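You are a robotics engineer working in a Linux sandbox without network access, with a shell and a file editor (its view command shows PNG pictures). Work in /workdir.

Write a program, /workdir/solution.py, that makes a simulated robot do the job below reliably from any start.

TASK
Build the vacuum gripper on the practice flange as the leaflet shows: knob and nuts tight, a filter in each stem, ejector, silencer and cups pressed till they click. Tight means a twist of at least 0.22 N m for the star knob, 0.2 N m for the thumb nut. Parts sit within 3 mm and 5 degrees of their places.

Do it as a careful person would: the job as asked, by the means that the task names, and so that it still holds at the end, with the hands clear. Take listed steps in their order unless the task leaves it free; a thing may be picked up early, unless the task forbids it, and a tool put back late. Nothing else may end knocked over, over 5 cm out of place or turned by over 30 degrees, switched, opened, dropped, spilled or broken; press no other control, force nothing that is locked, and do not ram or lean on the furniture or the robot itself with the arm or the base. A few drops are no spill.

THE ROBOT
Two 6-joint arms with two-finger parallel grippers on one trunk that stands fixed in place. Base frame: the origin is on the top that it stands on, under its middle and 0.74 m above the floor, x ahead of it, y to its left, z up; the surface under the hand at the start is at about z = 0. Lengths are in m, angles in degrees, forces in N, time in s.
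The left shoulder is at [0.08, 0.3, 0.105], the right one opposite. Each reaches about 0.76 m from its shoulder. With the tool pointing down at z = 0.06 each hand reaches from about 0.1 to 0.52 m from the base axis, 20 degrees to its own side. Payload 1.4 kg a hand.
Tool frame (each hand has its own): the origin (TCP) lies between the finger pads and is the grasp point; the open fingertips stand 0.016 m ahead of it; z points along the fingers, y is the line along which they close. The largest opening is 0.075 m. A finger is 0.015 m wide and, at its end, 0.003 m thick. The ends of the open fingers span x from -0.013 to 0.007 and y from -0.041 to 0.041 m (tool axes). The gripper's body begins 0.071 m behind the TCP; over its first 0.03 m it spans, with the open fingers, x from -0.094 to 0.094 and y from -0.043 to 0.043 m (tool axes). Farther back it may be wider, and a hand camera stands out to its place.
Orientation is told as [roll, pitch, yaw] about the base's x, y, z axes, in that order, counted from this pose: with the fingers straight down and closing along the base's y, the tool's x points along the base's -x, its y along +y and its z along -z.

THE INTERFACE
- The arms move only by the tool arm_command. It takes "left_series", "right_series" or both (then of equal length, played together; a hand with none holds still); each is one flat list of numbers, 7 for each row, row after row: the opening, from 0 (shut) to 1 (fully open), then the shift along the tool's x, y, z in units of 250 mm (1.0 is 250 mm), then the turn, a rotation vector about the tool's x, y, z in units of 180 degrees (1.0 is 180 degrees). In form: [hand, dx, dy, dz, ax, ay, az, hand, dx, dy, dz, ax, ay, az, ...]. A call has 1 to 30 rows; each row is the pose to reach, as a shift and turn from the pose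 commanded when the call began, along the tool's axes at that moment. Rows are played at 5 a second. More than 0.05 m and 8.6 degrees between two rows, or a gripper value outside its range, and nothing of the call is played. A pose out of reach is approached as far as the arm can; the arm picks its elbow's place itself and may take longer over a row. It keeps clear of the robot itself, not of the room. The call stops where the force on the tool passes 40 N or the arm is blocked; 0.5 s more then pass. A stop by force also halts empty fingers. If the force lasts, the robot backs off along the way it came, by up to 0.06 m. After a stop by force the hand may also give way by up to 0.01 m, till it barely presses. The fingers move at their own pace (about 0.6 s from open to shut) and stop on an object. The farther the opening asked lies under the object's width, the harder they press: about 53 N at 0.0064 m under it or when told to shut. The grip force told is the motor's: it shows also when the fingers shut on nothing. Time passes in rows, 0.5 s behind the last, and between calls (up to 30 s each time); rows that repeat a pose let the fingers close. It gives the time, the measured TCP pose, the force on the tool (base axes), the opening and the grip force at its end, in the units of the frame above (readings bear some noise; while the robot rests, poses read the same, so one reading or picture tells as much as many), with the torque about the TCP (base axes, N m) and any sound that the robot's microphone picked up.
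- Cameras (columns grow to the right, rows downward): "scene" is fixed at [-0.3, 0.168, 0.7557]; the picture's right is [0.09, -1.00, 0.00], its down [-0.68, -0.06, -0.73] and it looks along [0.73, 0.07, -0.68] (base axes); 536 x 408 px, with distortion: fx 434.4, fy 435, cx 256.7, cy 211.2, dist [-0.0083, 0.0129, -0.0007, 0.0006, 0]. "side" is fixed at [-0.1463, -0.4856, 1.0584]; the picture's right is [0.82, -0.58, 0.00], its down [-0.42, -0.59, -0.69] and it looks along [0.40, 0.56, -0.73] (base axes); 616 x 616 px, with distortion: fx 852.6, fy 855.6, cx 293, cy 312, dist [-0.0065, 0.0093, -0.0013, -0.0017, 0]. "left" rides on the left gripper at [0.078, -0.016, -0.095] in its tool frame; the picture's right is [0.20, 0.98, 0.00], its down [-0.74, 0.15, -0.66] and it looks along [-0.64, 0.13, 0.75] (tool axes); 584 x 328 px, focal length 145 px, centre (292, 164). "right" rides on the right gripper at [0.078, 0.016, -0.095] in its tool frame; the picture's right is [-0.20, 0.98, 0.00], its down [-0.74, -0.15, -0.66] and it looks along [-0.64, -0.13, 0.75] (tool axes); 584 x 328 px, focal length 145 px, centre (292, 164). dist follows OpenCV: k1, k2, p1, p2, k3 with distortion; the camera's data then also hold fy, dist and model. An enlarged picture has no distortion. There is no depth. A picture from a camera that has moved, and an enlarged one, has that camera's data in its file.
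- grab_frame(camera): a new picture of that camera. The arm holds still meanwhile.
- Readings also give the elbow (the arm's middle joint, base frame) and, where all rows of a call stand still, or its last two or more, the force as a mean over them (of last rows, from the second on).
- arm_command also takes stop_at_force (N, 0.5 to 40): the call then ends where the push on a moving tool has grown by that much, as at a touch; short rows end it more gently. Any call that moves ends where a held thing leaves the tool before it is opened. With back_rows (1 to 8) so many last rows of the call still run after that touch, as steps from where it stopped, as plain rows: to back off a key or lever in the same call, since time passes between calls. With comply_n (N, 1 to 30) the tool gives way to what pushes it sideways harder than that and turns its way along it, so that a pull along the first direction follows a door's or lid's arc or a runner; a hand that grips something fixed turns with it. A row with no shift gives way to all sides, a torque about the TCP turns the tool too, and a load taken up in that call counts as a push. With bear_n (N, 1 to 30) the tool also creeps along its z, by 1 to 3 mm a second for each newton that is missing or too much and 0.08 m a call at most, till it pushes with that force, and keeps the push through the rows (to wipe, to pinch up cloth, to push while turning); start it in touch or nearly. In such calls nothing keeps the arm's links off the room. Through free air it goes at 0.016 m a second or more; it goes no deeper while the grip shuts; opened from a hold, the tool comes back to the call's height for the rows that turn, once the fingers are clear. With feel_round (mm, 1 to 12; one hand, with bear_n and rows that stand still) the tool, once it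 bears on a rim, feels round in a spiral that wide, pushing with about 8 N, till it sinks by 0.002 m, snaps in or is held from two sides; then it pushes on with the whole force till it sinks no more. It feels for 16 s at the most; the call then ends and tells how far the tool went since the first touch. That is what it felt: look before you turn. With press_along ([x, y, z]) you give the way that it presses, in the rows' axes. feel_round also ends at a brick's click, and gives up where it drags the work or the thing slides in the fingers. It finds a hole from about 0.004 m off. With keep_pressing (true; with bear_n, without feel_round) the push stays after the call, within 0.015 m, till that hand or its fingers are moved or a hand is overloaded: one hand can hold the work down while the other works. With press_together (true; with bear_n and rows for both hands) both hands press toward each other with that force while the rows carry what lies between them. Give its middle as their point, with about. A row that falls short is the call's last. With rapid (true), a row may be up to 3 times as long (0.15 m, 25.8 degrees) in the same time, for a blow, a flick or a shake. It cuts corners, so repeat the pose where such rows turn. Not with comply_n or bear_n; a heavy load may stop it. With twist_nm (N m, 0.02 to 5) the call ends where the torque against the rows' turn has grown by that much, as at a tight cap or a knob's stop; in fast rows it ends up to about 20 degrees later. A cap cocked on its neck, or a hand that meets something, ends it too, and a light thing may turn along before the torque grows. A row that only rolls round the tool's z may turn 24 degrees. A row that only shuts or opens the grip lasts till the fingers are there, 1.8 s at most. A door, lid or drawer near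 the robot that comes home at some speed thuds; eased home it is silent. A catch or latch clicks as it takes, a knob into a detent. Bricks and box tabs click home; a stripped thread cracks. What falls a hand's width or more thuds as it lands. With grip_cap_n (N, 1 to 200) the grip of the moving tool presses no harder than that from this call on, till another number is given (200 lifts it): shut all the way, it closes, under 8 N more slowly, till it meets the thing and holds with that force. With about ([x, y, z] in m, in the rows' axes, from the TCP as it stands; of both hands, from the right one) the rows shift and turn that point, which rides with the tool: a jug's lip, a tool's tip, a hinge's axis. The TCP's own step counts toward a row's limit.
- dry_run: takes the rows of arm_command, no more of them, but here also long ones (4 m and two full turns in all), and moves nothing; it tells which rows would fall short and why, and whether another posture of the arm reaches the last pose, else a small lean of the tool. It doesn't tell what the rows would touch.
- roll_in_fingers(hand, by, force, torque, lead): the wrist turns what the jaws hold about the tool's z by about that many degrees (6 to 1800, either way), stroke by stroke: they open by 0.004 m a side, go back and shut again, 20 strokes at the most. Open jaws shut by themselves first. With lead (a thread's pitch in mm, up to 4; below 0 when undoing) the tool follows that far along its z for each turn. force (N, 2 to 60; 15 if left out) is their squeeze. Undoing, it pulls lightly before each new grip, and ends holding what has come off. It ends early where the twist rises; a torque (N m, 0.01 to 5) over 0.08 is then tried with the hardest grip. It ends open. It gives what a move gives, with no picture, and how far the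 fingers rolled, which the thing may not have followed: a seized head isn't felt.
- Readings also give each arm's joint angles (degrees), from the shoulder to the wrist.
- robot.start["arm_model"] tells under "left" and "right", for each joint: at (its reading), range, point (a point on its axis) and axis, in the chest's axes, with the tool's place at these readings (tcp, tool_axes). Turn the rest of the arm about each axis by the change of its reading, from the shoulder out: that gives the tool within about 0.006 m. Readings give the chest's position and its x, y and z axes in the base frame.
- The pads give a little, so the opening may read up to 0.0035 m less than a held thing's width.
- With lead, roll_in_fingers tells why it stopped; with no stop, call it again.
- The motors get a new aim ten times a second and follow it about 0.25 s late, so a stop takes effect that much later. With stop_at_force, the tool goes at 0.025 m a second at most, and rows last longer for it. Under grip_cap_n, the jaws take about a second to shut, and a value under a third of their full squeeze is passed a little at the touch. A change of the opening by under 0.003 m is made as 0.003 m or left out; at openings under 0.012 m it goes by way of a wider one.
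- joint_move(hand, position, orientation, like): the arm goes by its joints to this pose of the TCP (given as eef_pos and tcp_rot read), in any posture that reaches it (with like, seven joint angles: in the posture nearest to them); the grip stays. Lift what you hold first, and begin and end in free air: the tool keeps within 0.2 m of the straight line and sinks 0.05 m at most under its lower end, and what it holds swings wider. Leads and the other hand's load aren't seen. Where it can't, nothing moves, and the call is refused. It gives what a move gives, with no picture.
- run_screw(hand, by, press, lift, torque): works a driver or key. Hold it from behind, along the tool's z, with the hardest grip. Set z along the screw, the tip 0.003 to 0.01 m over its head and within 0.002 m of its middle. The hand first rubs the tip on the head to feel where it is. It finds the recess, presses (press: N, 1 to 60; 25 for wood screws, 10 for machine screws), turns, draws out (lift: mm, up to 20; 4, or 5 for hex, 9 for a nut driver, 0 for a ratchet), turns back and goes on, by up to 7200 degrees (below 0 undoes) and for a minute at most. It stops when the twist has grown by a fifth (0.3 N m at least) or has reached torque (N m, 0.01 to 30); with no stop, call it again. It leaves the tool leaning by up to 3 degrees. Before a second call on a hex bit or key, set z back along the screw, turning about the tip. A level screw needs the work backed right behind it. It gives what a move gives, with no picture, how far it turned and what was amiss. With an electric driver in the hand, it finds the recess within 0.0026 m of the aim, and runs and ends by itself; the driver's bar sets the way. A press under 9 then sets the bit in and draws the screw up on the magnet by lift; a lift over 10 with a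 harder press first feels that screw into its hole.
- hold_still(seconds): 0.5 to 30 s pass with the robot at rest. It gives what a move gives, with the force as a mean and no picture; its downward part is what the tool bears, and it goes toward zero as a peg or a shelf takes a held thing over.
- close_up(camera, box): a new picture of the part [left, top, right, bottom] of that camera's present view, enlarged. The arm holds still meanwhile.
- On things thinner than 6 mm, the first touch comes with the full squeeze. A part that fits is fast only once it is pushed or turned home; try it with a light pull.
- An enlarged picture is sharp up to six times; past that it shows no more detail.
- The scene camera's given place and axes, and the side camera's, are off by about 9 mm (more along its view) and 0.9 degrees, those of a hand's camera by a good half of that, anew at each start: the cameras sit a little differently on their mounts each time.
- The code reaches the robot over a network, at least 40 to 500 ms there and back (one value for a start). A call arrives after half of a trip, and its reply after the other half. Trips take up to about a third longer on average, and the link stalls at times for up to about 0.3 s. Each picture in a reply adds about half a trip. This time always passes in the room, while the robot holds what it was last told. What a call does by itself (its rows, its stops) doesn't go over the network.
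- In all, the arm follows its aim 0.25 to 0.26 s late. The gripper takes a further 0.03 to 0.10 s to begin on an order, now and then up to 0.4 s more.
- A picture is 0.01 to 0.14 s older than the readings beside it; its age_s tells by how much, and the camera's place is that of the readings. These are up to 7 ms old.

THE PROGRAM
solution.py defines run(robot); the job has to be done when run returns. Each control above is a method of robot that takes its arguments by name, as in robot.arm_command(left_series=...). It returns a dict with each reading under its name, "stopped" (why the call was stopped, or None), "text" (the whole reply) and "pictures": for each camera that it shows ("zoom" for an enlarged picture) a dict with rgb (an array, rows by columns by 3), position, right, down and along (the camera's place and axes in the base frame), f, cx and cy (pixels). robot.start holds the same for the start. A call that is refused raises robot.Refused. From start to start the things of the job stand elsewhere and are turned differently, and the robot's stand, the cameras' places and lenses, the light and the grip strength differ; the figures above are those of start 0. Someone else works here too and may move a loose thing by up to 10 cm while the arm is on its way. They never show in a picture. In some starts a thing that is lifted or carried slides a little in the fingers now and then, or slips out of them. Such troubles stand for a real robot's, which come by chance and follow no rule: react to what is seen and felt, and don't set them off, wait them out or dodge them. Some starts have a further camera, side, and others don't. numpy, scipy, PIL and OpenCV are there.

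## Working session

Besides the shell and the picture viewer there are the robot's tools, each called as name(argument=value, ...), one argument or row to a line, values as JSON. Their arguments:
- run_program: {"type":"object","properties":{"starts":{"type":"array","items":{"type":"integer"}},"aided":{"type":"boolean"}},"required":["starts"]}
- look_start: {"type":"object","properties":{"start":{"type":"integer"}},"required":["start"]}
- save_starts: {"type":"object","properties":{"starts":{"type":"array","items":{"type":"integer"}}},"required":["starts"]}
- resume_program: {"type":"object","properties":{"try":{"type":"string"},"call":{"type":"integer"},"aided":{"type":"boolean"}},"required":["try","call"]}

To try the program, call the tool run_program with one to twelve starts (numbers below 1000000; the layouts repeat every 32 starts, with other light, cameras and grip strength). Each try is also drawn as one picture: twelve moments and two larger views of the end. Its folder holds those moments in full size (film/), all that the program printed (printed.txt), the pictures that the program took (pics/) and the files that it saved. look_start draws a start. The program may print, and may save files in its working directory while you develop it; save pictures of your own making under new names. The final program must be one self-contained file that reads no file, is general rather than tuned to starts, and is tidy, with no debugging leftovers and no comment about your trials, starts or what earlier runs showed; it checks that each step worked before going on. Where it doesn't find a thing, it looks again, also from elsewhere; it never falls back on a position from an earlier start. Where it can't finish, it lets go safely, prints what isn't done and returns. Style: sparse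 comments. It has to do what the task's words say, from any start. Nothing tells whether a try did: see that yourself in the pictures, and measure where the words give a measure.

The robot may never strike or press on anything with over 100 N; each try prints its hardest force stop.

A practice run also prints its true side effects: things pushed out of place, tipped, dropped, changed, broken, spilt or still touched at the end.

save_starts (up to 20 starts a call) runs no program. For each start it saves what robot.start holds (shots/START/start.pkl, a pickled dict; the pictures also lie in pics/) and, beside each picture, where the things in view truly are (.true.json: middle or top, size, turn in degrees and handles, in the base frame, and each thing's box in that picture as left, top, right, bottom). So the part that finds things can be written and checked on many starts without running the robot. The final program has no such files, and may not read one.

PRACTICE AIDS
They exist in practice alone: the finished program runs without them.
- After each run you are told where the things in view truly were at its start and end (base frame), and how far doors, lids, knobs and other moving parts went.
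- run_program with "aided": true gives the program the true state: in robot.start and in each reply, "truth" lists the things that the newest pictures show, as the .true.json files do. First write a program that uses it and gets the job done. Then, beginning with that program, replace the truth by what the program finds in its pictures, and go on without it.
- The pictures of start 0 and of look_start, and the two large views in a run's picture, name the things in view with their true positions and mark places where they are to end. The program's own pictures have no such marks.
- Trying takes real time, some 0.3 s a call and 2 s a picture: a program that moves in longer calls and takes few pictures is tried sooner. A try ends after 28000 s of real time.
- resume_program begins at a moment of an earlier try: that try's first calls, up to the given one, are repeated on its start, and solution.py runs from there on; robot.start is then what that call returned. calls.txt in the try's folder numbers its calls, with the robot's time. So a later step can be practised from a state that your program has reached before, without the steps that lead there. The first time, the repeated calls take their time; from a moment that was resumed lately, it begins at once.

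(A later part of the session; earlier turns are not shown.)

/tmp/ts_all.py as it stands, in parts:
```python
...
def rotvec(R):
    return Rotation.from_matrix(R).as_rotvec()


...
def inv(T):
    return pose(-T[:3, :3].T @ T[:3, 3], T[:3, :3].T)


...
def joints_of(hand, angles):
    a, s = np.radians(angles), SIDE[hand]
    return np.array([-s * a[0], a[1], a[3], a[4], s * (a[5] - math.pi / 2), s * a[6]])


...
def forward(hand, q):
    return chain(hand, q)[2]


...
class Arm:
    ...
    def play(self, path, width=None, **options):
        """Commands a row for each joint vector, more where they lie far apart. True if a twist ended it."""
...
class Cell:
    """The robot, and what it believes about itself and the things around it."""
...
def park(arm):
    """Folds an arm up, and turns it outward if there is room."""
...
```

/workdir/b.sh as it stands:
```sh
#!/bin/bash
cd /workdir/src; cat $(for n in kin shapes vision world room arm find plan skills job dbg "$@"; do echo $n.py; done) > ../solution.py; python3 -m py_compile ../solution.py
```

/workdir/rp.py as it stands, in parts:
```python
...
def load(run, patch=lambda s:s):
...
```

```bash
cd /workdir; cat src/job.py src/dbg.py src/d.py
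```

```text
# ---------------------------------------------------------------- the job

STEMS = [(i * STEM_AT[0], j * STEM_AT[1]) for i, j in CORNERS]
STUDS = [(-STUD_AT, 0), (STUD_AT, 0)]

# The leaflet's steps: the part, its places on the frame and its height over the frame's underside (mm).
STEPS = [('frame', [(0, 0)], 0), ('knob', [(0, 0)], FRAME_THICK), ('stem', STEMS, FRAME_THICK), ('keeper', STUDS, FRAME_THICK + COLLAR),
         ('nut', STUDS, FRAME_THICK + COLLAR + KEEPER_THICK), ('silencer', [(-PORT_AT, 0)], FRAME_THICK),
         ('ejector', [(PORT_AT, 0)], FRAME_THICK), ('filter', STEMS, FRAME_THICK + 28), ('cup', STEMS, FRAME_THICK + 32)]
ORDER = [kind for kind, *_ in STEPS]
FETCH = ('keeper', 'cup', 'knob', 'nut', 'stem', 'filter', 'keeper')


def find_flange(cell):
    cameras = [arm.camera for arm in cell.arms] + cell.fixed
    views = [cell.view(camera, cell.robot.start['pictures'][camera.name]) for camera in cameras]
    for inward in (0, 35, -25, None):
        for view in views:
            for T in candidates(cell, view, 'flange', 3):
                if confirm(cell, view.camera, 'flange', T):
                    return cell.things[-1]
        if inward is not None:
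            for arm in cell.arms:
                arm.play([np.radians([-SIDE[arm.hand] * inward, -10, 95, 85, 0, 0])] * 2)
            views = (cell.snap(camera) for camera in cameras)
    raise Trouble('the flange is nowhere to be seen')


def park(arm):
    """Folds an arm up, and turns it outward if there is room."""
    folded = np.r_[arm.aim[0], TUCKED[1], 0]
    arm.play([np.r_[arm.aim[0], TUCKED[1, 0], arm.aim[2:]], folded])
    room = Room(arm, [t.body() for t in arm.cell.things])
    way = np.linspace(folded, np.r_[SIDE[arm.hand] * math.pi / 2, folded[1:]], 12)
    if all(room.crowding(q, arm.tool.model(q), OPENING, (0.08, 0.08)) < 0.1 for q in way):
        arm.play(way[-1:])


class Builder(Worker):
    def __init__(self, cell, flange):
        super().__init__(cell, min(cell.arms, key=lambda arm: arm.away(flange.p)))
        self.seats = []
        for kind, places, z in STEPS:
            seats = [Seat(kind, pose(np.array([x, y, FLANGE_TOP + z]) * MM), flange, PARTS[kind].entry, True) for x, y in places]
            self.seats += sorted(seats, key=lambda seat: -self.arm.away(seat.p))

    def prepare(self):
        arm = self.arm
        park(next(a for a in self.cell.arms if a is not arm))
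        self.overlook(apply(self.fitted[0].T, [0, -0.12, 0]))
        for width in (0.05, OPENING):
            arm.set_width(width)
            self.cell.look(arm.camera, apply(arm.T, [-0.01, 0, 0]), 0.055, things=arm.fingers)
        self.search()
        self.begun = True

    def ahead(self, part, seat):
        """The bodies that will stand around when a part is due for a seat."""
        step = ORDER.index(seat.kind)
        return ([t.body() for t in self.cell.things if t is not part and (t in self.fitted or t.kind not in ORDER[:step + 1])]
                + [Body(s.kind, s.T) for s in self.seats if s is not seat and not s.part and ORDER.index(s.kind) <= step])

    def move(self, part, seat):
        self.take(part, seat.grip.hold)
        self.lift(part)
        self.insert(part, seat)

    def set_aside(self, part, seat, reserved=()):
        """Stands a part where it can be taken to its seat from. False if there is no such place."""
        now, then = self.bodies(part), self.ahead(part, seat)
        limits = [limit for limit in (0.6, 0.85) if taking_cost(self.arm, part.kind, part.T, now, limit) < math.inf]
        spots = limits and free_spots(self.arm, part, now + [Body(s.kind, s.T) for s in self.seats] + list(reserved))[:30]
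        for limit, T in itertools.product(limits, spots):
            spot = Seat(part.kind, T)
            if plan(self.arm, T, seat, then, then, 0.6).cost < math.inf:
                spot.grip = plan(self.arm, part.T, spot, now, now, limit)
                if spot.grip.cost < math.inf:
                    note('set aside', part.kind, show(part.T), '->', show(T), '%.2f' % spot.grip.cost)
                    self.move(part, spot)
                    self.leave(spot)
                    self.let_go(part.kind)
                    self.look(part)
                    return True
        return False

    def open_seat(self, kind):
        return next(s for s in self.seats if s.kind == kind and not s.part)

    def out_of_reach(self, part):
        """Whether a part could not be taken from where it stands once it is due."""
        seat = self.open_seat(part.kind)
        then = self.ahead(part, seat)
        return plan(self.arm, part.T, seat, then, then, 0.65).cost == math.inf

    def make_room(self):
        """Fetches the parts that lie too far, or that the growing gripper would put out of the hand's reach."""
        for kind in FETCH:
            seat = self.open_seat(kind)
            for _ in range(8):
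                parts = sorted(self.loose(kind), key=lambda t: self.arm.away(t.p))
                if not any(self.out_of_reach(t) and self.bring_near(t, seat) for t in parts):
                    break

    def choose(self, seat):
        """A part for the seat, brought within reach if need be; sets the seat's grip."""
        for _ in range(8):
            if not self.loose(seat.kind):
                self.search()
            parts = sorted(self.loose(seat.kind), key=lambda t: self.arm.away(t.p))
            if not parts:
                raise Trouble(f'no {seat.kind} is to be seen')
            for limit in (0.7, 0.95):
                grips = [plan(self.arm, t.T, seat, self.bodies(t), self.bodies(t), limit) for t in parts]
                seat.grip, part = min(zip(grips, parts), key=lambda pair: pair[0].cost)
                if seat.grip.cost < math.inf:
                    note('chose', part.kind, show(part.T), 'cost %.2f tilt %.0f' % (seat.grip.cost, 180 - math.degrees(lean_of(seat.grip.hold))), 'stroke %.0f' % math.degrees(seat.grip.stroke))
                    return part
                if limit < 0.9 and any(self.bring_near(t, seat) for t in parts):
                    break
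            else:
                break
        raise Trouble(f'no {seat.kind} can be brought to its place')

    def bring_near(self, part, seat):
        if toppled(part.T):
            return self.turn_up(part, seat)
        return self.set_aside(part, seat) or part.kind == 'keeper' and self.draw_near(part)

    def despite(self, part, planner):
        """The smallest groups of neighbours without which the planner finds a way for a part, each with that way."""
        near = sorted((t for t in self.loose() if t.kind in PARTS and t is not part), key=lambda t: np.linalg.norm(t.p - part.p))[:3]
        enough = []
        for group in (group for size in range(3) for group in itertools.combinations(near, size)):
            way = not any(set(smaller) <= set(group) for smaller in enough) and planner(self.bodies(part, *group))
            if way:
                enough.append(group)
                yield group, way

    def clear(self, group, reserved):
        return any(not toppled(t.T) and self.set_aside(t, self.open_seat(t.kind), reserved) for t in group)

    def turn_up(self, part, seat):
        """Takes a toppled part one step toward standing, or clears a neighbour away. False if neither can be done."""
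        then = self.ahead(part, seat)
        spots = (T for T in free_spots(self.arm, part, self.bodies(part) + [Body(s.kind, s.T) for s in self.seats]))
        spots = [T[:3, 3] for T in itertools.islice((T for T in spots if plan(self.arm, T, seat, then, then, 0.6).cost < math.inf), 0, 60, 2)]
        for group, spot in self.despite(part, lambda bodies: plan_turn(self.arm, part.body(), bodies, spots)):
            if not group:
                note('turn', part.kind, show(part.T), '->', show(spot.T), 'lean %.0f -> %.0f' % tuple(np.degrees([lean_of(part.T), lean_of(spot.T)])), 'tool', show(part.T @ spot.grip.hold), show(spot.T @ spot.grip.hold), '%.2f' % spot.grip.cost)
                self.move(part, spot)
                self.leave(spot)
                self.forget(part)
                self.let_go(part.kind)
                self.search(spot.p)
                return True
            if self.clear(group, [part.body(), Body(part.kind, spot.T)]):
                return True
        return False

    def draw_near(self, keeper):
        """Drags a keeper, or clears a neighbour out of its way. False if neither can be done."""
        for play in (18, 0):
            for group, way in self.despite(keeper, lambda bodies: plan_drag(self.arm, keeper, bodies, play)):
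                if not group:
                    note('drag', show(keeper.T), '->', show(way.end), np.degrees(way.angles), play)
                    self.drag(keeper, way)
                    return True
                if self.clear(group, [Body('keeper', pose(tip, way.end[:3, :3] @ rz(turn))) for tip in way.tips for turn in (0, 1.5)]):
                    return True
        return False

    def inspect(self, seat):
        """Checks that the part stands in its seat; the seats above it then go by it."""
        part, play = seat.part, spread(1, 4, 3, 2 * (seat.kind in OBLONG))
        support = self.look(part, 0.03, play=play) or 0
        if support < SEEN:
            self.overlook(seat.p, seat.p[2] + 0.09)
            support = max(self.look(part, camera=camera, play=play) or 0 for camera in [self.arm.camera] + self.cell.fixed)
        miss = inv(seat.T) @ part.T
        note('inspect', part.kind, '%.2f' % support, show(miss))
        if support < UNSEEN or np.linalg.norm(miss[:3, 3]) > 0.0028 or lean_of(miss) > 0.07:
            if support < UNSEEN or part.kind not in THREADS:
                self.fitted.remove(part)
                seat.part = None
            if support < UNSEEN:
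                self.lose(part)
            raise Trouble(f'the {part.kind} does not sit right')
        local = pose([*part.local[:2, 3], seat.local[2, 3]], rz(yaw_of(part.local)))
        self.cell.belief.attach(part, seat.parent, local, spread(0.25, 0.15, 0.2, 0.8 * (seat.kind in OBLONG)))
        for above in self.seats[self.seats.index(seat) + 1:]:
            if part.kind == 'frame' or part.kind == 'stem' and np.linalg.norm((above.p - seat.p)[:2]) < 0.005:
                above.local, above.parent = inv(seat.T @ pose(R=rz(seat.grip.turn))) @ above.T, part

    def fill(self, seat):
        arm = self.arm
        if not seat.part:
            if seat is self.seats[0]:
                self.make_room()
            part = self.choose(seat)
            self.move(part, seat)
            seat.part = part
            self.fitted.append(part)
            if seat.kind in SNAPS and not arm.can_press(arm.T, seat.p):
                self.leave(seat)
                self.let_go(seat.kind)
                hold = pressing_hold(arm, part, self.bodies())
                note('regrip', hold is not None and show(hold))
                if hold is not None:
                    seat.grip = seat.grip._replace(hold=hold)
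        if not arm.held:
            self.take(seat.part, seat.grip.hold)
        if seat.kind in THREADS:
            self.screw(seat)
        elif seat.kind in SNAPS:
            self.press(seat)
        else:
            self.leave(seat)
        self.let_go(seat.kind)
        if seat.kind == 'knob':
            self.cell.belief.loosen(seat.parent, spread(0.2, 0, 0, 1.5))
        self.inspect(seat)
        seat.done = True

    def recover(self, seat):
        """Frees the hand after a mishap: a part that is still held goes back to where it came from."""
        arm = self.arm
        part, arm.held = arm.held, None
        arm.play([arm.aim] * 2)
        if part and arm.width < 0.6 * PARTS[part.kind].width:
            self.forget(part)
        elif part:
            arm.held = part
            try:
                if part is not seat.part:
                    arm.rise(0.03)
                    self.insert(part, self.home)
            finally:
                self.leave(seat if part is seat.part else self.home)
        arm.set_width(max(arm.width + 0.008, PARTS[seat.kind].opening))
        arm.rise(0.04)
        if part and part not in self.cell.things:
            self.search(arm.tool.p)

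    def build(self):
        for seat in self.seats:
            checkpoint(self, seat)
            for _ in range(8):
                if seat.done:
                    break
                try:
                    self.fill(seat)
                except Trouble as trouble:
                    print(f'{seat.kind}: {trouble}')
                    note('TROUBLE', trouble)
                    seat.failed.append(seat.grip.tilt)
                    with contextlib.suppress(Trouble):
                        self.recover(seat)
            if not seat.done:
                raise Trouble(f'the {seat.kind} could not be fitted')

    def withdraw(self):
        arm = self.arm
        arm.play(Room(arm, self.bodies()).route(np.r_[arm.aim[0], TUCKED[0], 0]), OPENING)


def run(robot):
    cell, builder = Cell(robot), None
    try:
        builder = Builder(cell, find_flange(cell))
        builder.prepare()
        builder.build()
        print('The gripper is built.')
    except Trouble as trouble:
        missing = [seat.kind for seat in builder.seats if not seat.done] if builder else ORDER
        print(f'Giving up: {trouble}. Not fitted: {", ".join(missing)}.')
    if builder:
        with contextlib.suppress(Trouble):
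            builder.withdraw()


import pickle, sys, types, os, time, traceback
np.set_printoptions(precision=2, suppress=True, linewidth=250)
LOG, NOTES, KEEP = [], None, True


def note(*a):
    print(f'[{SPY.n} {SPY.clock:.0f}]', *a, file=NOTES, flush=True)


class Spy:
    def __init__(self, robot):
        self.robot, self.n, self.start, self.Refused, self.truth, self.clock = robot, 0, robot.start, robot.Refused, {}, 0
        self.text = open('texts.txt', 'w')

    def __getattr__(self, name):
        def call(**a):
            r = getattr(self.robot, name)(**a)
            self.n += 1
            self.clock = r.get('clock', self.clock)
            if KEEP:
                slim = {k: v for k, v in r.items() if k != 'pictures'}
                slim['pictures'] = {c: dict(p, rgb=cv2.imencode('.png', p['rgb'])[1]) for c, p in (r.get('pictures') or {}).items()}
                LOG.append((self.n, name, a, slim))
            if r.get('truth'): self.truth = r['truth']
            lines = [l for l in r['text'].split('\n') if not l.startswith(('left_', 'right_', 'chest', 'clock', 'truth', 'left joints', 'right joints'))]
            print(self.n, r.get('clock'), name, {k: v for k, v in a.items() if 'series' not in k}, r['stopped'], ' | '.join(lines)[:600], file=self.text, flush=True)
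            if r.get('heard') or r['stopped']: note('HEARD' if r.get('heard') else 'STOP', r.get('heard'), r['stopped'])
            return r
        return call


class Dump(pickle.Pickler):
    def persistent_id(self, o):
        if isinstance(o, Spy): return ('spy', '')
        if isinstance(o, Shape): return ('shape', [k for k, v in SHAPES.items() if v is o][0])
        if isinstance(o, type) and globals().get(o.__name__) is o: return ('class', o.__name__)


class Load(pickle.Unpickler):
    def persistent_load(self, p):
        return SPY if p[0] == 'spy' else SHAPES[p[1]] if p[0] == 'shape' else globals()[p[1]]


def checkpoint(builder, seat):
    if seat.done: return
    for c in builder.cell.belief.nodes:
        if isinstance(c, Camera): c.lens.rgb = c.lens.image = c.lens.blocked = None; c.lens.slopes = {}
    if KEEP:
        with open(f'ck_{SPY.n}.pkl', 'wb') as f: Dump(f).dump(builder)
    note('=====', seat.kind, builder.seats.index(seat), 'real %.0f' % (time.time() - T0), 'cpu %.0f' % time.process_time())


def restore(run, n):
    SPY.n = n
    return Load(open(f'/workdir/runs/{run}/ck_{n}.pkl', 'rb')).load()


def draw(fit, things):
    name = ' '.join(f'{t.kind[:4]}{int(s * 100)}/{n}' for t, s, n in zip(things, fit.support, fit.count) if n >= 12)
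    note('   look', fit.view.camera.name, name, 'x2 %.0f' % (fit.x @ fit.x), '' if fit.sound() else 'UNSOUND')
    if not KEEP: return
    os.makedirs('fits', exist_ok=True)
    im = cv2.resize(fit.view.rgb[:, :, ::-1].copy(), None, fx=1.5, fy=1.5, interpolation=cv2.INTER_CUBIC)
    uv = fit.samples()[0]
    found = getattr(fit, 'found', [])
    for u, f in zip(uv, found if len(found) == len(uv) else np.zeros(len(uv), bool)):
        cv2.circle(im, tuple(int(x) for x in np.round(((u + 0.5) * 1.5 - 0.5) * 16)), 10, (0, 255, 255) if f else (255, 0, 255), -1, cv2.LINE_AA, 4)
    cv2.putText(im, f'{SPY.n} {name}', (4, 16), 0, 0.5, (0, 0, 255), 1)
    k = 0
    while os.path.exists(f'fits/{SPY.n:04d}_{k}.jpg'): k += 1
    cv2.imwrite(f'fits/{SPY.n:04d}_{k}.jpg', im)


def show(T):
    return f'{np.round(T[:3, 3] * 1e3, 1)} {np.round(np.degrees(Rotation.from_matrix(T[:3, :3]).as_euler("xyz")), 1)}'


main = run


def run(robot):
    global SPY, NOTES, T0
    NOTES, SPY, T0 = open('notes.txt', 'w'), Spy(robot), time.time()
    try:
        main(SPY)
    except Exception:
        print(traceback.format_exc()[-1500:])
    finally:
        pickle.dump(LOG, open('log.pkl', 'wb'))
        print('calls', SPY.n, 'real', round(time.time() - T0), 'cpu', round(time.process_time()))


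def main(robot):
    global STATIONS
    cell = Cell(robot); b = Builder(cell, find_flange(cell)); b.prepare(); arm = b.arm
    STATIONS = STATIONS[:4]
    key = int(abs(robot.start['left_eef_pos'][0]) * 1e4)
    rng = np.random.default_rng(key)
    kinds = DROPS[key % len(DROPS):] + DROPS[:key % len(DROPS)]
    for kind in kinds[:NDROPS]:
        seat = b.open_seat(kind)
        checkpoint(b, seat)
        grips = [(plan(arm, t.T, seat, b.bodies(t), b.bodies(t), 0.8), t) for t in b.loose(kind)]
        grips = [g for g in grips if g[0].cost < math.inf]
        if not grips: continue
        grip, part = min(grips, key=lambda g: g[0].cost)
        p = part.p
        try:
            b.take(part, grip.hold); b.lift(part)
            turn = rng.uniform(0.3, 0.6); side = rz(arm.bearing(p) + rng.uniform(-1, 1))[:, 1]
            with contextlib.suppress(Trouble):
                arm.line(nudged(arm.T, np.r_[rng.uniform(-0.02, 0.02, 2), 0.015, -turn * side], part.p))
        except Trouble as t:
            note('TROUBLE', t)
            if not arm.held: continue
        arm.held = None
        b.forget(part)
        note('DROPPED', kind, p)
        result, n0 = 'failed', SPY.n
        try:
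            arm.set_width(0.06); arm.play([arm.aim] * 4); arm.rise(0.03)
            checkpoint(b, seat)
            b.search(arm.tool.p)
        except Trouble as t:
            note('TROUBLE', t)
        found = [round(math.degrees(lean_of(t.T))) for t in cell.things[-1:] if t.kind == kind and not b.lacking()]
        turns = 0
        for _ in range(6):
            if SPY.n > n0 + 200: result = 'too long'; break
            try:
                if b.lacking(): b.search()
                down = [t for t in b.loose() if toppled(t.T)]
                if not down:
                    result = 'lacking ' + str(b.lacking()) if b.lacking() else 'upright'
                    break
                checkpoint(b, seat)
                if not b.turn_up(down[0], b.open_seat(down[0].kind)):
                    result = 'no plan'; break
                turns += 1
            except Trouble as t:
                note('TROUBLE', t); print('  ', t)
                with contextlib.suppress(Trouble): b.recover(seat)
        print(kind, 'found lean', found, 'steps', turns, result, 'call', SPY.n); note('RESULT', kind, result)
        if result != 'upright': break
    b.withdraw()


DROPS, NDROPS = ['stem', 'silencer', 'cup', 'nut', 'filter', 'ejector', 'knob'], 7
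```

```bash
cd /workdir; cat /tmp/ref.py; python3 /tmp/ref.py 2>&1 | tail -30; cat sim.py | head -150; cat all.sh
```

```text
import sys,glob; sys.argv=['ts.py','048_start10','none']
exec(open('/workdir/ts.py').read())
for f in sorted(glob.glob('/workdir/runs/*/texts.txt')):
    if 'would meet' not in open(f).read(): continue
    try: LL=pickle.load(open(f[:-9]+'log.pkl','rb'))
    except Exception: continue
    for n,nm,a,r in LL:
        if 'would meet' in r['text']:
            h='left' if 'left_series' in a else 'right'; q=joints_of(h,r[h+'_joint angles']); T=forward(h,q)
            up,fo=link_balls(h,q); hb=placed(T,body_balls(h)); o='right' if h=='left' else 'left'; qo=joints_of(o,r[o+'_joint angles'])
            oth=np.vstack([*link_balls(o,qo),placed(forward(o,qo),body_balls(o))])
            print(f.split('/')[3],n,np.degrees(q).round(),show(T),'hand-upper %.0f hand-fore %.0f cam-fore %.0f hand-mast %.0f fore-mast %.0f other %.0f'%tuple(1e3*np.array([apart(hb,up),apart(hb,fo[:8]),apart(hb[-1:],fo),apart(hb,MAST),apart(fo,MAST),apart(np.vstack([hb,fo]),oth)])), r['text'].split('short by')[1][:12])
039_start35 768 [-41. -23. 140.  21.   1.  -2.] [279.7 114.5  80. ] [177.7  41.6 136.8] hand-upper 90 hand-fore 20 cam-fore 79 hand-mast 187 fore-mast 227 other 289  0.013 m and
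045_start76 235 [-38. -47. 147.  50.  26.  26.] [222.9 245.   83.1] [171.   38.7 172.2] hand-upper 6 hand-fore 19 cam-fore 79 hand-mast 185 fore-mast 229 other 383  0.008 m and
046_start1 32 [-40. -32. 144.  38.  -3.  -6.] [219.8 159.3  61.8] [-180.    30.1  133.7] hand-upper 20 hand-fore 20 cam-fore 79 hand-mast 177 fore-mast 221 other 349  0.004 m and
048_start1 36 [-41. -33. 144.  37.  -3.  -5.] [220.7 156.5  66. ] [179.6  32.1 133.1] hand-upper 21 hand-fore 20 cam-fore 79 hand-mast 177 fore-mast 221 other 350  0.003 m and
048_start10 77 [-86.  47.  78.  79.  45. -60.] [226.7 -48.   49.7] [-176.2  -49.6   21.7] hand-upper 161 hand-fore 16 cam-fore 79 hand-mast 60 fore-mast 62 other 30  0.005 m and
048_start10 98 [-86.  47.  78.  80.  43. -61.] [229.6 -46.2  46.9] [-174.3  -48.4   21.1] hand-upper 163 hand-fore 17 cam-fore 79 hand-mast 62 fore-mast 66 other 31  0.003 m and
048_start10 119 [-86.  48.  78.  80.  44. -60.] [227.7 -47.8  48.4] [-174.8  -48.8   21.1] hand-upper 162 hand-fore 17 cam-fore 79 hand-mast 61 fore-mast 65 other 29  0.006 m and
048_start10 140 [-86.  47.  78.  79.  44. -61.] [227.1 -47.9  47. ] [-175.4  -48.6   21.4] hand-upper 163 hand-fore 17 cam-fore 79 hand-mast 60 fore-mast 64 other 30  0.005 m and
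048_start19 273 [-72. -35. 153.  21.  -1.  -1.] [130.3  73.7  47. ] [-179.9   40.8  106.2] hand-upper 46 hand-fore 20 cam-fore 79 hand-mast 74 fore-mast 125 other 293  0.011 m and
"""Offline stand-in for the robot: sliced rendering, ideal contacts. python3 sim.py [mock] [slip] starts..."""
import sys, os, pickle, time, types, math, numpy as np, cv2
os.environ.setdefault('OMP_NUM_THREADS','1'); cv2.setNumThreads(1)
FILES=('kin','shapes','vision','world','room','arm','find','plan','skills','job','dbg')+tuple(os.environ.get('X','').split())
src=''.join(open(f'/workdir/src/{n}.py').read() for n in FILES)
allf=f'/tmp/all_{os.getpid()}.py'; open(allf,'w').write(src)
g={'__name__':'sol'}; exec(compile(src,allf,'exec'),g)
globals().update({k:v for k,v in g.items() if k not in('run','main','__name__','load','draw','note')})
lay=pickle.load(open('/workdir/lay.pkl','rb')); found=pickle.load(open('/workdir/found.pkl','rb'))
COL={'dark':(48,48,50),'blue':(40,90,175),'green':(25,125,70),'yellow':(190,145,30),'wood':(170,120,70),'red':(190,30,30),'any':(135,130,125),
     'white':(240,238,236),'light':(190,188,170),'hole':(12,12,16),None:(50,50,52)}
TABLE=(196,195,188)
def slices(shape,kind):
    out=[]
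    for s in shape.solids:
        zs=np.linspace(s.z0,s.z1,2+int((s.z1-s.z0)/(0.0004 if s.z1-s.z0<0.06 and not isinstance(s,Slab) else 0.001)))
        for z in zs:
            a=np.linspace(0,2*np.pi,28,endpoint=False)
            if isinstance(s,Round): r=np.interp(z,s.z,s.r); P=np.c_[s.x+r*np.cos(a),s.y+r*np.sin(a),z+0*a]
            elif isinstance(s,Slab):
                a=a+0.01; P=np.c_[s.centre[0]+np.sign(np.cos(a))*(s.half[0]-s.corner)+s.corner*np.cos(a),s.centre[1]+np.sign(np.sin(a))*(s.half[1]-s.corner)+s.corner*np.sin(a),z+0*a]
            else:
                x0,x1,y0,y1=(np.interp(z,s.z,q) for q in s.sides); P=np.repeat([[x0,y0,z],[x1,y0,z],[x1,y1,z],[x0,y1,z]],7,0)
            c=np.array(COL[s.cue] if s.cue or kind not in('stem','silencer','ejector') else COL['any'])*(1.0 if z==zs[-1] else 0.8)
            out.append((P,c,z))
    for k,(cue,P,_,_) in enumerate(shape.marks):
        if cue=='any' and kind!='keeper': continue
        top=max(P[0,2],0.04 if kind=='stem' else 0)
        P=P[np.linspace(0,len(P)-1,28).astype(int)]; out.append((P,np.array((150,150,145) if cue=='any' else COL[cue]),top+1e-5*(k+1)))
    return np.array([o[0] for o in out]),np.array([o[1] for o in out]),np.array([o[2] for o in out])
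SL={k:slices(v,k) for k,v in SHAPES.items() if k not in('wall','leaflet','plinth')}
class Obj:
    def __init__(s,kind,T): s.kind,s.T,s.seat,s.h,s.tight,s.click,s.shape=kind,T,None,0,0,False,SHAPES[kind]
    p=property(lambda s:s.T[:3,3])
class Refused(Exception): pass
class Hand: pass
def Tz(c,yaw,z): return pose([c[0],c[1],z],rz(math.radians(yaw)))
class Sim:
    Refused=Refused
    def __init__(s,n,mock,flags=()):
        s.rng=rng=np.random.default_rng(n); s.mock=mock; s.flags=flags; n%=32; s.t=0; s.events=[]; s.pics=0; s.worst={}
        L=lay[n]; st=s.st=pickle.load(open(f'/workdir/shots/{n}/start.pkl','rb')); s.objs=[]
        F=pose(L['flange'][:3,3]*[1,1,0],rz(yaw_of(L['flange']))); s.flange=Obj('flange',F); s.objs.append(s.flange)
        for t in L['things']:
            k={'gripper frame':'frame','keeper plate':'keeper','star knob':'knob','suction cup':'cup'}.get(t['name'])
            if k: s.objs.append(Obj(k,Tz(t['centre'],t['yaw'],0.012 if k=='keeper' else 0)))
        rid=[t for t in L['things'] if t['name'] in('cup stem','filter')]; yaw=[t['yaw'] for t in rid if t['name']=='cup stem'][0]
        c=np.mean([t['centre'] for t in rid],0); T=Tz(c,yaw,0)@pose([0.024,0,0]); s.tray=Obj('tray',T); s.objs.append(s.tray)
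        for k,at in POCKETS: s.objs.append(Obj(k,T@pose(np.array(at)*MM)))
        nuts=[T[:3,3] for k,T in found.get(n,[]) if k=='nut'] or [apply(F,p) for p in ({5:[(0.18,-0.15,0),(0.3,-0.16,0)],20:[(0.24,-0.16,0),(0.36,-0.13,0)]}[n])]
        for p in nuts: s.objs.append(Obj('nut',pose(p*[1,1,0])))
        s.seats=[(k,F@pose(np.array([x,y,FLANGE_TOP+z])*MM)) for k,pl,z in STEPS for x,y in pl]
        s.leaflet=pickle.load(open('/workdir/leaf.pkl','rb'))[n]
        e=0 if mock else 1; s.hands={}
        for h in SIDE:
            H=s.hands[h]=Hand(); H.name=h; H.cmd=pose(st[h+'_eef_pos'],rpy_to_R(st[h+'_tcp_rot'])); H.q=inverse(h,H.cmd); H.width=0.0749; H.held=None; H.force=np.zeros(3); H.twist=0; H.hook=None
            H.tool=Tool(h,H.cmd,H.q); x=rng.normal(size=30)*e; x[24:]=0; H.tool.correct(H.tool.first_spread()@x*0.8); H.T=H.tool.T
            H.mount=inv(H.cmd)@View(st['pictures'][h]).T; H.true_mount=nudged(H.mount,e*rng.normal(size=6)*np.diag(spread(3,3,0.35,0.35)))
            H.sag=e*np.radians([0,0.6,0.4,0.3,0,0]); H.cmd=forward(h,H.q-H.sag)
        s.fixed={c:nudged(View(st['pictures'][c]).T,e*rng.normal(size=6)*np.diag(spread(5,5,0.5,0.5))) for c in('side','scene') if c in st['pictures']}
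        s.start=s.reply(); s.start['pictures']={c:s.picture(c) for c in st['pictures']}
    def event(s,*a):
        s.events.append(f'[{g["SPY"].n+1}] '+' '.join(map(str,a))); g['note']('SIM',*a)
    def picture(s,cam,box=None):
        p=s.st['pictures'][cam]; h,w=p['rgb'].shape[:2]; f,cx,cy=p['f'],p['cx'],p['cy']
        if box: k=min(w/(box[2]-box[0]),h/(box[3]-box[1])); f,cx,cy=f*k,(cx-box[0])*k,(cy-box[1])*k
        if cam in s.hands: H=s.hands[cam]; told,T=forward(cam,H.q)@H.mount,H.T@H.true_mount
        else: told,T=View(p).T if False else pose(p['position'],np.array([p['right'],p['down'],p['along']]).T),s.fixed[cam]
        out=dict(position=told[:3,3],right=told[:3,0],down=told[:3,1],along=told[:3,2],f=f,cx=cx,cy=cy)
        if s.mock: out['rgb']=np.full((h,w,3),190,np.uint8); return out
        im=np.empty((2*h,2*w,3),np.uint8); im[:]=TABLE; back=inv(T); polys=[]
        bodies=[(o.kind,o.T) for o in s.objs]
        for H in s.hands.values(): bodies+=[('finger+',H.T@pose([0,H.width/2,0])),('finger-',H.T@pose([0,-H.width/2,0])),('palm',H.T)]
        for kind,B in bodies:
            P,col,z=SL[kind]; C=apply(back@B,P); uv=(C[...,:2]/np.maximum(C[...,2:],1e-3)*f+[cx,cy])*2-0.5
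            ok=(C[...,2].min(1)>0.01)&(uv.max(1)>0).all(1)&(uv.min(1)<[2*w,2*h]).all(1)
            hz=B[2,3]+z*B[2,2]
            mid=uv.mean(1,keepdims=True); d=uv-mid; uv=mid+d*np.maximum(0,1-0.5/(np.linalg.norm(d,axis=2,keepdims=True)+1e-6))
            polys+=[(hz[i],np.clip(uv[i]*16,-5e5,5e5).round().astype(np.int32),col[i].tolist()) for i in np.flatnonzero(ok)]
        for H in s.hands.values():
            if H.name==cam: continue
            for b in np.vstack(link_balls(H.name,H.q)):
                C=apply(back,b[:3])
                if C[2]>0.1: a=np.linspace(0,6.28,16)[:,None]; polys.append((b[2],np.clip((((C[:2]+0.85*b[3]*np.hstack([np.cos(a),np.sin(a)]))/C[2]*f+[cx,cy])*2-0.5)*16,-5e5,5e5).astype(np.int32),(70,70,72)))
        polys.sort(key=lambda p:p[0])
        for _,uv,c in polys: cv2.fillConvexPoly(im,uv,c,8,4)
        im=cv2.GaussianBlur(cv2.resize(im,(w,h),interpolation=cv2.INTER_AREA).astype(np.float32),(0,0),0.7)+s.rng.normal(0,2,(h,w,1)).astype(np.float32)
        out['rgb']=im.clip(0,255).astype(np.uint8); return out
    def joint_move(s,hand,**k): H=s.hands[hand]; H.cmd=forward(hand,H.q); return s.reply()
    def grab_frame(s,camera): s.t+=0.4; s.pics+=1; return dict(pictures={camera:s.picture(camera)},text='',stopped=None)
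    def close_up(s,camera,box): s.t+=0.4; s.pics+=1; return dict(pictures={'zoom':s.picture(camera,box)},text='',stopped=None)
    def reply(s,**k):
        r=dict(stopped=None,text='',clock=round(s.t,1),pictures={})
        for h,H in s.hands.items():
            T=forward(h,H.q); q=np.degrees(H.q); z=SIDE[h]
            r.update({h+'_eef_pos':T[:3,3].tolist(),h+'_tcp_rot':Rotation.from_matrix(T[:3,:3]@DOWN.T).as_euler('xyz',degrees=True).tolist(),
                      h+'_wrist_force':H.force.tolist(),h+'_wrist_torque':[0,0,H.twist+s.rng.normal()*0.05],h+'_gripper_width':H.width,h+'_gripper_force':0,
                      h+'_joint angles':[-z*q[0],q[1],0,q[2],q[3],90+z*q[4],z*q[5]]})
        r.update(k); return r
    def holes(s,o): return [(T,PARTS[k].entry,True) for k,T in s.seats if k==o.kind]+[(s.tray.T@pose(np.array(at)*MM),0.01,False) for k,at in POCKETS if k==o.kind]
    def support(s,o,T):
        for S,entry,final in s.holes(o):
            d=np.linalg.norm((T[:3,3]-S[:3,3])[:2])
            if o.seat is not None and np.allclose(S,o.seat):
                if T[2,3]>S[2,3]+entry+0.002: o.seat=None
                else: return S[2,3]+o.h
            if d<0.02 and T[2,3]>S[2,3]-0.015:
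                turn=abs(wrap(yaw_of(T)-yaw_of(S))); turn=min(turn,np.pi-turn) if o.kind=='keeper' else turn if o.kind=='frame' else 0
                if d<(0.004 if o.kind=='cup' else 0.0015) and turn<0.04 and lean_of(T)<0.1:
                    if T[2,3]<S[2,3]+entry: o.seat=S; o.h=PARTS[o.kind].rest if final else 0; o.final=final; return S[2,3]+o.h
                    return S[2,3]
                return S[2,3]+entry
        return min(-o.shape.bottom+(0.012 if o.kind=='keeper' and getattr(o,'rest',True) else 0),1)
    def place(s,H,q):
        H.q=q; H.tool.set_reading(forward(H.name,q),q); H.T=H.tool.T
    def row(s,H,cmd,grip,o_,last):
        qc=inverse(H.name,cmd)
        if qc is None or (qc<LOW-0.03).any() or (qc>HIGH+0.03).any(): s.event('out of reach',None if qc is None else np.degrees(qc).round()); return 'out of reach'
        H.cmd=cmd; fr=FRICTION; qc=qc+H.sag; before=H.T; qc=H.qf=qc if last else qc+0.3*np.clip(getattr(H,'qf',qc)-qc,-0.04,0.04)
        s.place(H,qc+np.clip(getattr(H,'free',H.q)-qc,-fr,fr)); H.free=H.q; H.force=np.zeros(3); o=H.held; stop=None; press=None
        if o:
            T=H.T@H.local; pen=s.support(o,T)-T[2,3]
            if o.seat is not None and o.final and o.kind in THREADS:
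                if o.h<PARTS[o.kind].rest-0.0005 and pen<-0.012: s.event('pulled on thread')
                d=-wrap(math.atan2(H.T[1,1],H.T[0,1])-math.atan2(before[1,1],before[0,1]))
                if o.h>0: o.h=max(0,o.h-d*THREADS[o.kind][0]/2/np.pi); H.twist=0.03
                elif d>0.01: o.tight=min(0.75,o.tight+d*0.8); H.twist=o.tight; stop='the torque grew' if o.tight>o_.get('twist_nm',9) else None
                elif d<-0.02: H.twist=0
            press=o
        else:
            pen=0; tip=apply(H.T,[0,0,0.013])
            for b in s.objs:
                if b.kind in SNAPS and b.seat is not None and H.width<2*b.shape.radius-0.008 and np.linalg.norm((tip-b.p)[:2])<0.008: pen=b.p[2]+b.shape.top-tip[2]; press=b
            tip=apply(H.T,HOOK); pen=max(pen,-tip[2]-0.001)
        if pen>0:
            H.force=np.array([0,0,pen*520]); q=inverse(H.name,raised(forward(H.name,H.q),pen*0.8)); T=H.T; s.place(H,q); H.T=raised(T,pen)
            if press and press.kind in SNAPS and press.seat is not None and press.final and not press.click and H.force[2]>14 and not (o and 'weak' in s.flags): press.click=True; s.heard='snap'
        if o:
            o.T=H.T@H.local
            if o.seat is not None: o.T=pose([*o.seat[:2,3],o.seat[2,3]+o.h if o.kind in THREADS and o.h<PARTS[o.kind].rest else o.T[2,3]],o.T[:3,:3])
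            if o.kind=='keeper' and o.T[2,3]>0.03: o.rest=False
            if 'slide' in s.flags and o.seat is None and s.rng.random()<0.004: H.local=nudged(H.local,np.r_[s.rng.normal()*0.002,0,0.002,0,s.rng.normal()*0.07,0]); s.event('(slide)',o.kind)
        want=grip*OPENING
        if o and want>PARTS[o.kind].width+0.001: s.drop(H)
        if not H.held:
            for b in s.objs:
                if b.kind in PARTS and want<PARTS[b.kind].width<=H.width+0.002:
                    tip=apply(H.T,[0,0,0.012]); L=apply(inv(H.T),[*b.p[:2],tip[2]])
                    if b.p[2]-0.004<min(apply(H.T,[[-0.0064,0,0.013],[0.0055,0,0.013]])[:,2])<b.p[2]+min(b.shape.top,0.04)-0.003 and abs(L[0])<0.012 and abs(L[1])<H.width/2 and not(b.kind in('frame','keeper','stem') and b.seat is not None and b.final and any(x.seat is not None and x.final and x.p[2]>b.p[2] and np.linalg.norm((x.p-b.p)[:2])<0.004 for x in s.objs)):
                        H.held=b; H.local=inv(H.T)@b.T; H.local[1,3]=0; want=PARTS[b.kind].width
#!/bin/bash
# all.sh "flags" layouts...
export OMP_NUM_THREADS=1; cd /workdir; f=$1; shift; a=(); b=(); i=0
for n in "$@"; do if ((i++%2)); then b+=($n); else a+=($n); fi; done
python3 sim.py $f ${a[@]} > /tmp/a.txt 2>&1 & python3 sim.py $f ${b[@]} > /tmp/b.txt 2>&1; wait
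cat /tmp/a.txt /tmp/b.txt | grep -v "^---\|^calls\|is built" | uniq -c | cut -c5-420
```

```bash
cd /workdir; cat ts.py; cat /tmp/t8.py; grep -h -i "body\|itself" runs/04[1-8]*/texts.txt | cut -c1-400 | sort | uniq -c | sort -rn | head -20
```

```text
"""Offline test of the stray finder on logged drops: ts.py run [checkpoints]"""
import sys, os, re, pickle, time, types, cv2, numpy as np
src=''.join(open(f'/workdir/src/{n}.py').read() for n in 'kin shapes vision world room arm find plan skills job dbg'.split())
m=types.ModuleType('solution'); sys.modules['solution']=m; g=m.__dict__; open('/tmp/ts_all.py','w').write(src); exec(compile(src,'/tmp/ts_all.py','exec'),g)
run=sys.argv[1]; d=f'/workdir/runs/{run}'; L={n:(nm,a,r) for n,nm,a,r in pickle.load(open(d+'/log.pkl','rb'))}
os.makedirs('/tmp/ts',exist_ok=True); os.chdir('/tmp/ts'); g['SPY']=types.SimpleNamespace(n=0,clock=0); g['NOTES']=sys.stdout; g['KEEP']=False
def pic(n): p=list(L[n][2]['pictures'].values())[0]; return dict(p,rgb=cv2.imdecode(p['rgb'],1))
globals().update({k:g[k] for k in g if not k.startswith('__') and k not in('run','main','m')})
ims=[]
for mm in re.finditer(r'\[(\d+) \d+\] DROPPED (\w+)',open(d+'/notes.txt').read()):
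    n,kind=int(mm[1]),mm[2]
    if len(sys.argv)>2 and str(n) not in sys.argv[2:] and kind not in sys.argv[2:]: continue
    b=g['restore'](run,n); cell=b.cell; cams={c.name:c for c in [b.arm.camera]+cell.fixed}
    print('=====',n,kind,[(np.round(np.array(t['centre'])*1e3).tolist(),t.get('tilt')) for t in L[n+1][2]['truth'] if t['name'].endswith(kind)])
    views=[cell.view(cams[L[k][1]['camera']],pic(k)) for k in range(n+1,n+5) if L[k][0]!='arm_command']
    for v in views: cell.match(v); v.T=v.camera.T
    for v in views[1:]:
        print('      --',v.camera.name)
        for q in stray_patches(cell,v,kind):
            if True:
                cell.snap=lambda *a:v; f=identify(cell,v.camera,kind,q)
                if f is None or f.support[0]<0.6 or f.count[0]<45: continue
                q=f.bodies[0].middle()
                im=v.rgb[:,:,::-1].copy(); uv=f.samples()[0]
                for u,ok in zip(uv,getattr(f,'found',[0]*len(uv))): cv2.circle(im,tuple(int(x) for x in u*16),10,(0,255,255) if ok else (255,0,255),-1,cv2.LINE_AA,4)
                c=np.clip(v.project(q),0,[v.w,v.h]).astype(int); im=np.pad(im,((100,100),(100,100),(0,0)))[c[1]:c[1]+200,c[0]:c[0]+200].copy()
                cv2.putText(im,f'{n} {kind[:4]} {v.camera.name} {f.support[0]:.2f}/{f.count[0]}',(2,12),0,0.4,(0,0,255),1); cv2.putText(im,'%.0f %.0f %.0f L%.0f'%(*q*1e3,np.degrees(lean_of(f.bodies[0].T))),(2,195),0,0.45,(255,0,0),1); ims.append(im)
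while len(ims)%8: ims.append(0*ims[0])
if ims: cv2.imwrite('/workdir/v/m.png',np.vstack([np.hstack(ims[i:i+8]) for i in range(0,len(ims),8)]))
import sys; sys.argv=['ts.py','047_start8','none']
exec(open('/workdir/ts.py').read())
class Stop(Exception): pass
def move(p,s): raise Stop
for run,n in (('046_start13',42),('047_start1',42),('047_start10',99),('047_start10',42),('047_start8',44),('047_start8',90),('047_start8',133),('047_start8',154),('046_start8',42),('046_start1',41)):
    b=g['restore'](run,n); cell=b.cell; arm=b.arm
    part=[t for t in b.loose() if toppled(t.T)][0]; seat=b.open_seat(part.kind)
    b.move=move; t0=time.time()
    try: print(b.turn_up(part,seat))
    except Stop: pass
    print(run,round(time.time()-t0,1))
      1 98 139.3 arm_command {} None left hand out of reach, approached as far as the arm can: row 11 (row 11: the arm would meet the robot's body; short by 0.003 m and 0.0 degrees) | the left forearm leant on something, up to 8 N
      1 77 103.1 arm_command {} None left hand out of reach, approached as far as the arm can: row 10 (row 10: the arm would meet the robot's body; short by 0.005 m and 0.0 degrees) | the left forearm leant on something, up to 7 N
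      1 36 34.4 arm_command {} None left hand out of reach, approached as far as the arm can: row 2 (row 2: the arm would meet the robot's body; short by 0.003 m and 3.0 degrees)
      1 33 34.2 arm_command {} None left hand out of reach, approached as far as the arm can: row 2 (row 2: the arm would meet the robot's body; short by 0.003 m and 4.0 degrees)
      1 32 32.1 arm_command {} None left hand out of reach, approached as far as the arm can: row 2 (row 2: the arm would meet the robot's body; short by 0.004 m and 5.0 degrees)
      1 273 493.3 arm_command {} None left hand out of reach, approached as far as the arm can: row 1 (row 1: the arm would meet the robot's body; short by 0.011 m and 0.0 degrees)
      1 235 232.0 arm_command {} None left hand out of reach, approached as far as the arm can: row 5 (row 5: the arm would meet the robot's body; short by 0.008 m and 5.0 degrees)
      1 140 212.8 arm_command {} None left hand out of reach, approached as far as the arm can: row 11 (row 11: the arm would meet the robot's body; short by 0.005 m and 0.0 degrees) | the left forearm leant on something, up to 5 N
      1 119 176.1 arm_command {} None left hand out of reach, approached as far as the arm can: row 11 (row 11: the arm would meet the robot's body; short by 0.006 m and 0.0 degrees) | the left forearm leant on something, up to 8 N
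```

```bash
cd /workdir; cat > /tmp/q2.py <<'E'
import sys,glob; sys.argv=['ts.py','048_start10','none']
exec(open('/workdir/ts.py').read())
for f in sorted(glob.glob('/workdir/runs/04[1-8]*/log.pkl')):
    LL=pickle.load(open(f,'rb')); Q=[]
    for n,nm,a,r in LL:
        if nm=='arm_command':
            h='left' if 'left_series' in a else 'right'; Q.append(np.r_[np.degrees(joints_of(h,r[h+'_joint angles'])),n])
    Q=np.array(Q); k=Q[:,2].argmax(); lean=[(n,[ (k,v) for k,v in r.items() if 'lean' in k or (isinstance(v,str) and k!='text' and 'leant' in v)], [l for l in r['text'].split('\n') if 'leant' in l]) for n,nm,a,r in LL if 'leant' in r['text']]
    print(f.split('/')[3],Q[k].round(),(Q[:,2]>138).sum(),lean[:2])
E
python3 /tmp/q2.py
```

```text
041_start64 [-17. -34. 149.  48.  12.  47. 165.] 17 []
041_start67 [   2.  -13.  143.   51.    7. -104.   32.] 11 []
041_start70 [-76. -30. 148.  46.  -9. -43. 408.] 19 []
041_start71 [ 22. -30. 157.  15.   0.  -2.  97.] 15 []
041_start75 [ 10. -40. 162.  16.   3.   0.  53.] 23 []
041_start76 [ 13. -27. 151.  26.  -0.  -2.  87.] 24 []
041_start80 [ -5. -30. 149.  49.  11.  46. 152.] 25 []
041_start84 [-70. -26. 150.  33.   5.  17. 384.] 27 []
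041_start85 [-58. -24. 148.  28.  -1.  -0. 469.] 25 []
041_start88 [  2. -18. 143.  43.  10.  31. 103.] 5 []
041_start89 [ 11. -30. 155.  21.   0.  -3.  93.] 24 []
041_start94 [ 34.  11. 126.   5.  -0.   1.  60.] 0 []
042_start71 [ 5. 18. 87. 15. -5. 57.  1.] 0 []
042_start88 [ 5. 18. 87. 15. -4. 57.  1.] 0 []
042_start94 [ 5. 18. 87. 15. -5. 57.  1.] 0 []
043_start3 [-60. -37. 171. -19.  -0.  -2.  71.] 54 []
043_start35 [-60. -37. 171. -19.   0.  -2.  84.] 55 []
044_start14 [ 22.  -3. 138.   7.   3.   2.  59.] 3 []
044_start22 [ 8.  4. 95. 71.  1.  0.  4.] 0 []
044_start27 [ 36.   0. 134.   4.  -2.  -4.  61.] 0 []
044_start46 [ 22.  -6. 145.  -1.   3.   1.  59.] 5 []
044_start88 [-54. -26. 156.  18. -24. -31. 119.] 8 []
044_start94 [ 29. -23. 153.  21. -20. -26. 133.] 5 []
045_start76 [-71. -42. 154.  13.  12.   3. 134.] 42 []
045_start84 [-37. -23. 135.  43.  -4.   0. 127.] 0 []
046_start1 [-40. -19. 146.  29.  -3.  -5.  28.] 8 []
046_start8 [-110.  -32.  122.   66.   -2.    2.  701.] 0 []
047_start8 [-54. -38. 153.  18.  33.   6. 123.] 16 []
048_start1 [-60. -19. 158.  -5.  13.  12. 105.] 18 []
048_start10 [-55.  -5. 147.  -6.  -3.  -1.  49.] 6 [(77, [('the left forearm leant on something, up to 7 N', '')], ['the left forearm leant on something, up to 7 N']), (98, [('the left forearm leant on something, up to 8 N', '')], ['the left forearm leant on something, up to 8 N'])]
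048_start13 [  2. -16. 151.   6. -31. -35.  50.] 14 []
048_start19 [-72. -35. 153.  21.  -1.  -1. 271.] 9 []
```

```bash
cd /workdir; cat > src/m.py <<'E'


def main(robot):
    cell = Cell(robot); arm = cell.arms[0]; park(cell.arms[1])
    arm.play([np.radians([-20, 0, 110, 40, 0, 0])] * 3)
    rng = np.random.default_rng(1); out = []
    for k in range(500):
        q = np.radians([rng.uniform(-75, 30), rng.uniform(-48, -5), 110, rng.uniform(-10, 70), rng.normal() * 18 * (k % 2), rng.normal() * 35 * (k % 2)])
        qs = [arm.aim + (q - arm.aim) * s for s in (0.25, 0.5, 0.75)] + [q + np.radians([0, 0, d, 0, 0, 0]) for d in np.arange(0, 64, 2.5)]
        series = []
        for q in qs:
            D = inv(arm.command) @ forward('left', q)
            series += [1, *(D[:3, 3] / 0.25), *(rotvec(D[:3, :3]) / math.pi)]
        try: r = robot.robot.dry_run(left_series=[float(v) for v in series])
        except robot.Refused as e: print(e); continue
        out.append((qs, r['text']))
    pickle.dump(out, open('map.pkl', 'wb')); print(out[0][1][:600])
E
./b.sh m
```

```text
(no output)
```

run_program(
  starts=[0],
)

```text
start 0: the program ran to its end; ended at 71 s after 503 calls; force stops 0; side effects: none; picture: runs/049_start0/film.png
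truly, at the start (base frame, m): gripper frame middle [0.612, 0.511, 0.02], turned -167.0 degrees; cup stem middle [0.458, 0.109, 0.029], turned -120.0 degrees; filter middle [0.414, 0.134, 0.016], turned -120.0 degrees; cup stem middle [0.434, 0.067, 0.029], turned -120.0 degrees; filter middle [0.39, 0.092, 0.016], turned -120.0 degrees; cup stem middle [0.41, 0.026, 0.029], turned -120.0 degrees; filter middle [0.367, 0.05, 0.016], turned -120.0 degrees; cup stem middle [0.386, -0.016, 0.029], turned -120.0 degrees; filter middle [0.343, 0.009, 0.016], turned -120.0 degrees; keeper plate middle [0.754, 0.437, 0.016], turned -47.0 degrees; keeper plate middle [0.803, 0.384, 0.016], turned -47.0 degrees; star knob middle [0.214, 0.264, 0.008], turned -124.0 degrees; suction cup middle [0.334, 0.231, 0.018], turned -146.0 degrees; suction cup middle [0.301, 0.128, 0.018], turned -155.0 degrees; suction cup middle [0.226, 0.064, 0.018], turned -155.0 degrees; suction cup middle [0.169, -0.046, 0.018], turned -143.0 degrees
truly, at the end (base frame, m): gripper frame middle [0.612, 0.511, 0.02], turned -167.0 degrees; cup stem middle [0.458, 0.109, 0.029], turned -120.0 degrees; filter middle [0.414, 0.134, 0.016], turned -120.0 degrees; cup stem middle [0.434, 0.067, 0.029], turned -120.0 degrees; filter middle [0.39, 0.092, 0.016], turned -120.0 degrees; cup stem middle [0.41, 0.026, 0.029], turned -120.0 degrees; filter middle [0.367, 0.05, 0.016], turned -120.0 degrees; cup stem middle [0.386, -0.016, 0.029], turned -120.0 degrees; filter middle [0.343, 0.009, 0.016], turned -120.0 degrees; keeper plate middle [0.754, 0.437, 0.016], turned -47.0 degrees; keeper plate middle [0.803, 0.384, 0.016], turned -47.0 degrees; star knob middle [0.214, 0.264, 0.008], turned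 -124.0 degrees; suction cup middle [0.334, 0.231, 0.018], turned -146.0 degrees; suction cup middle [0.301, 0.128, 0.018], turned -155.0 degrees; suction cup middle [0.226, 0.064, 0.018], turned -155.0 degrees; suction cup middle [0.169, -0.046, 0.018], turned -143.0 degrees
every row is in reach
calls 3 real 193 cpu 3
```

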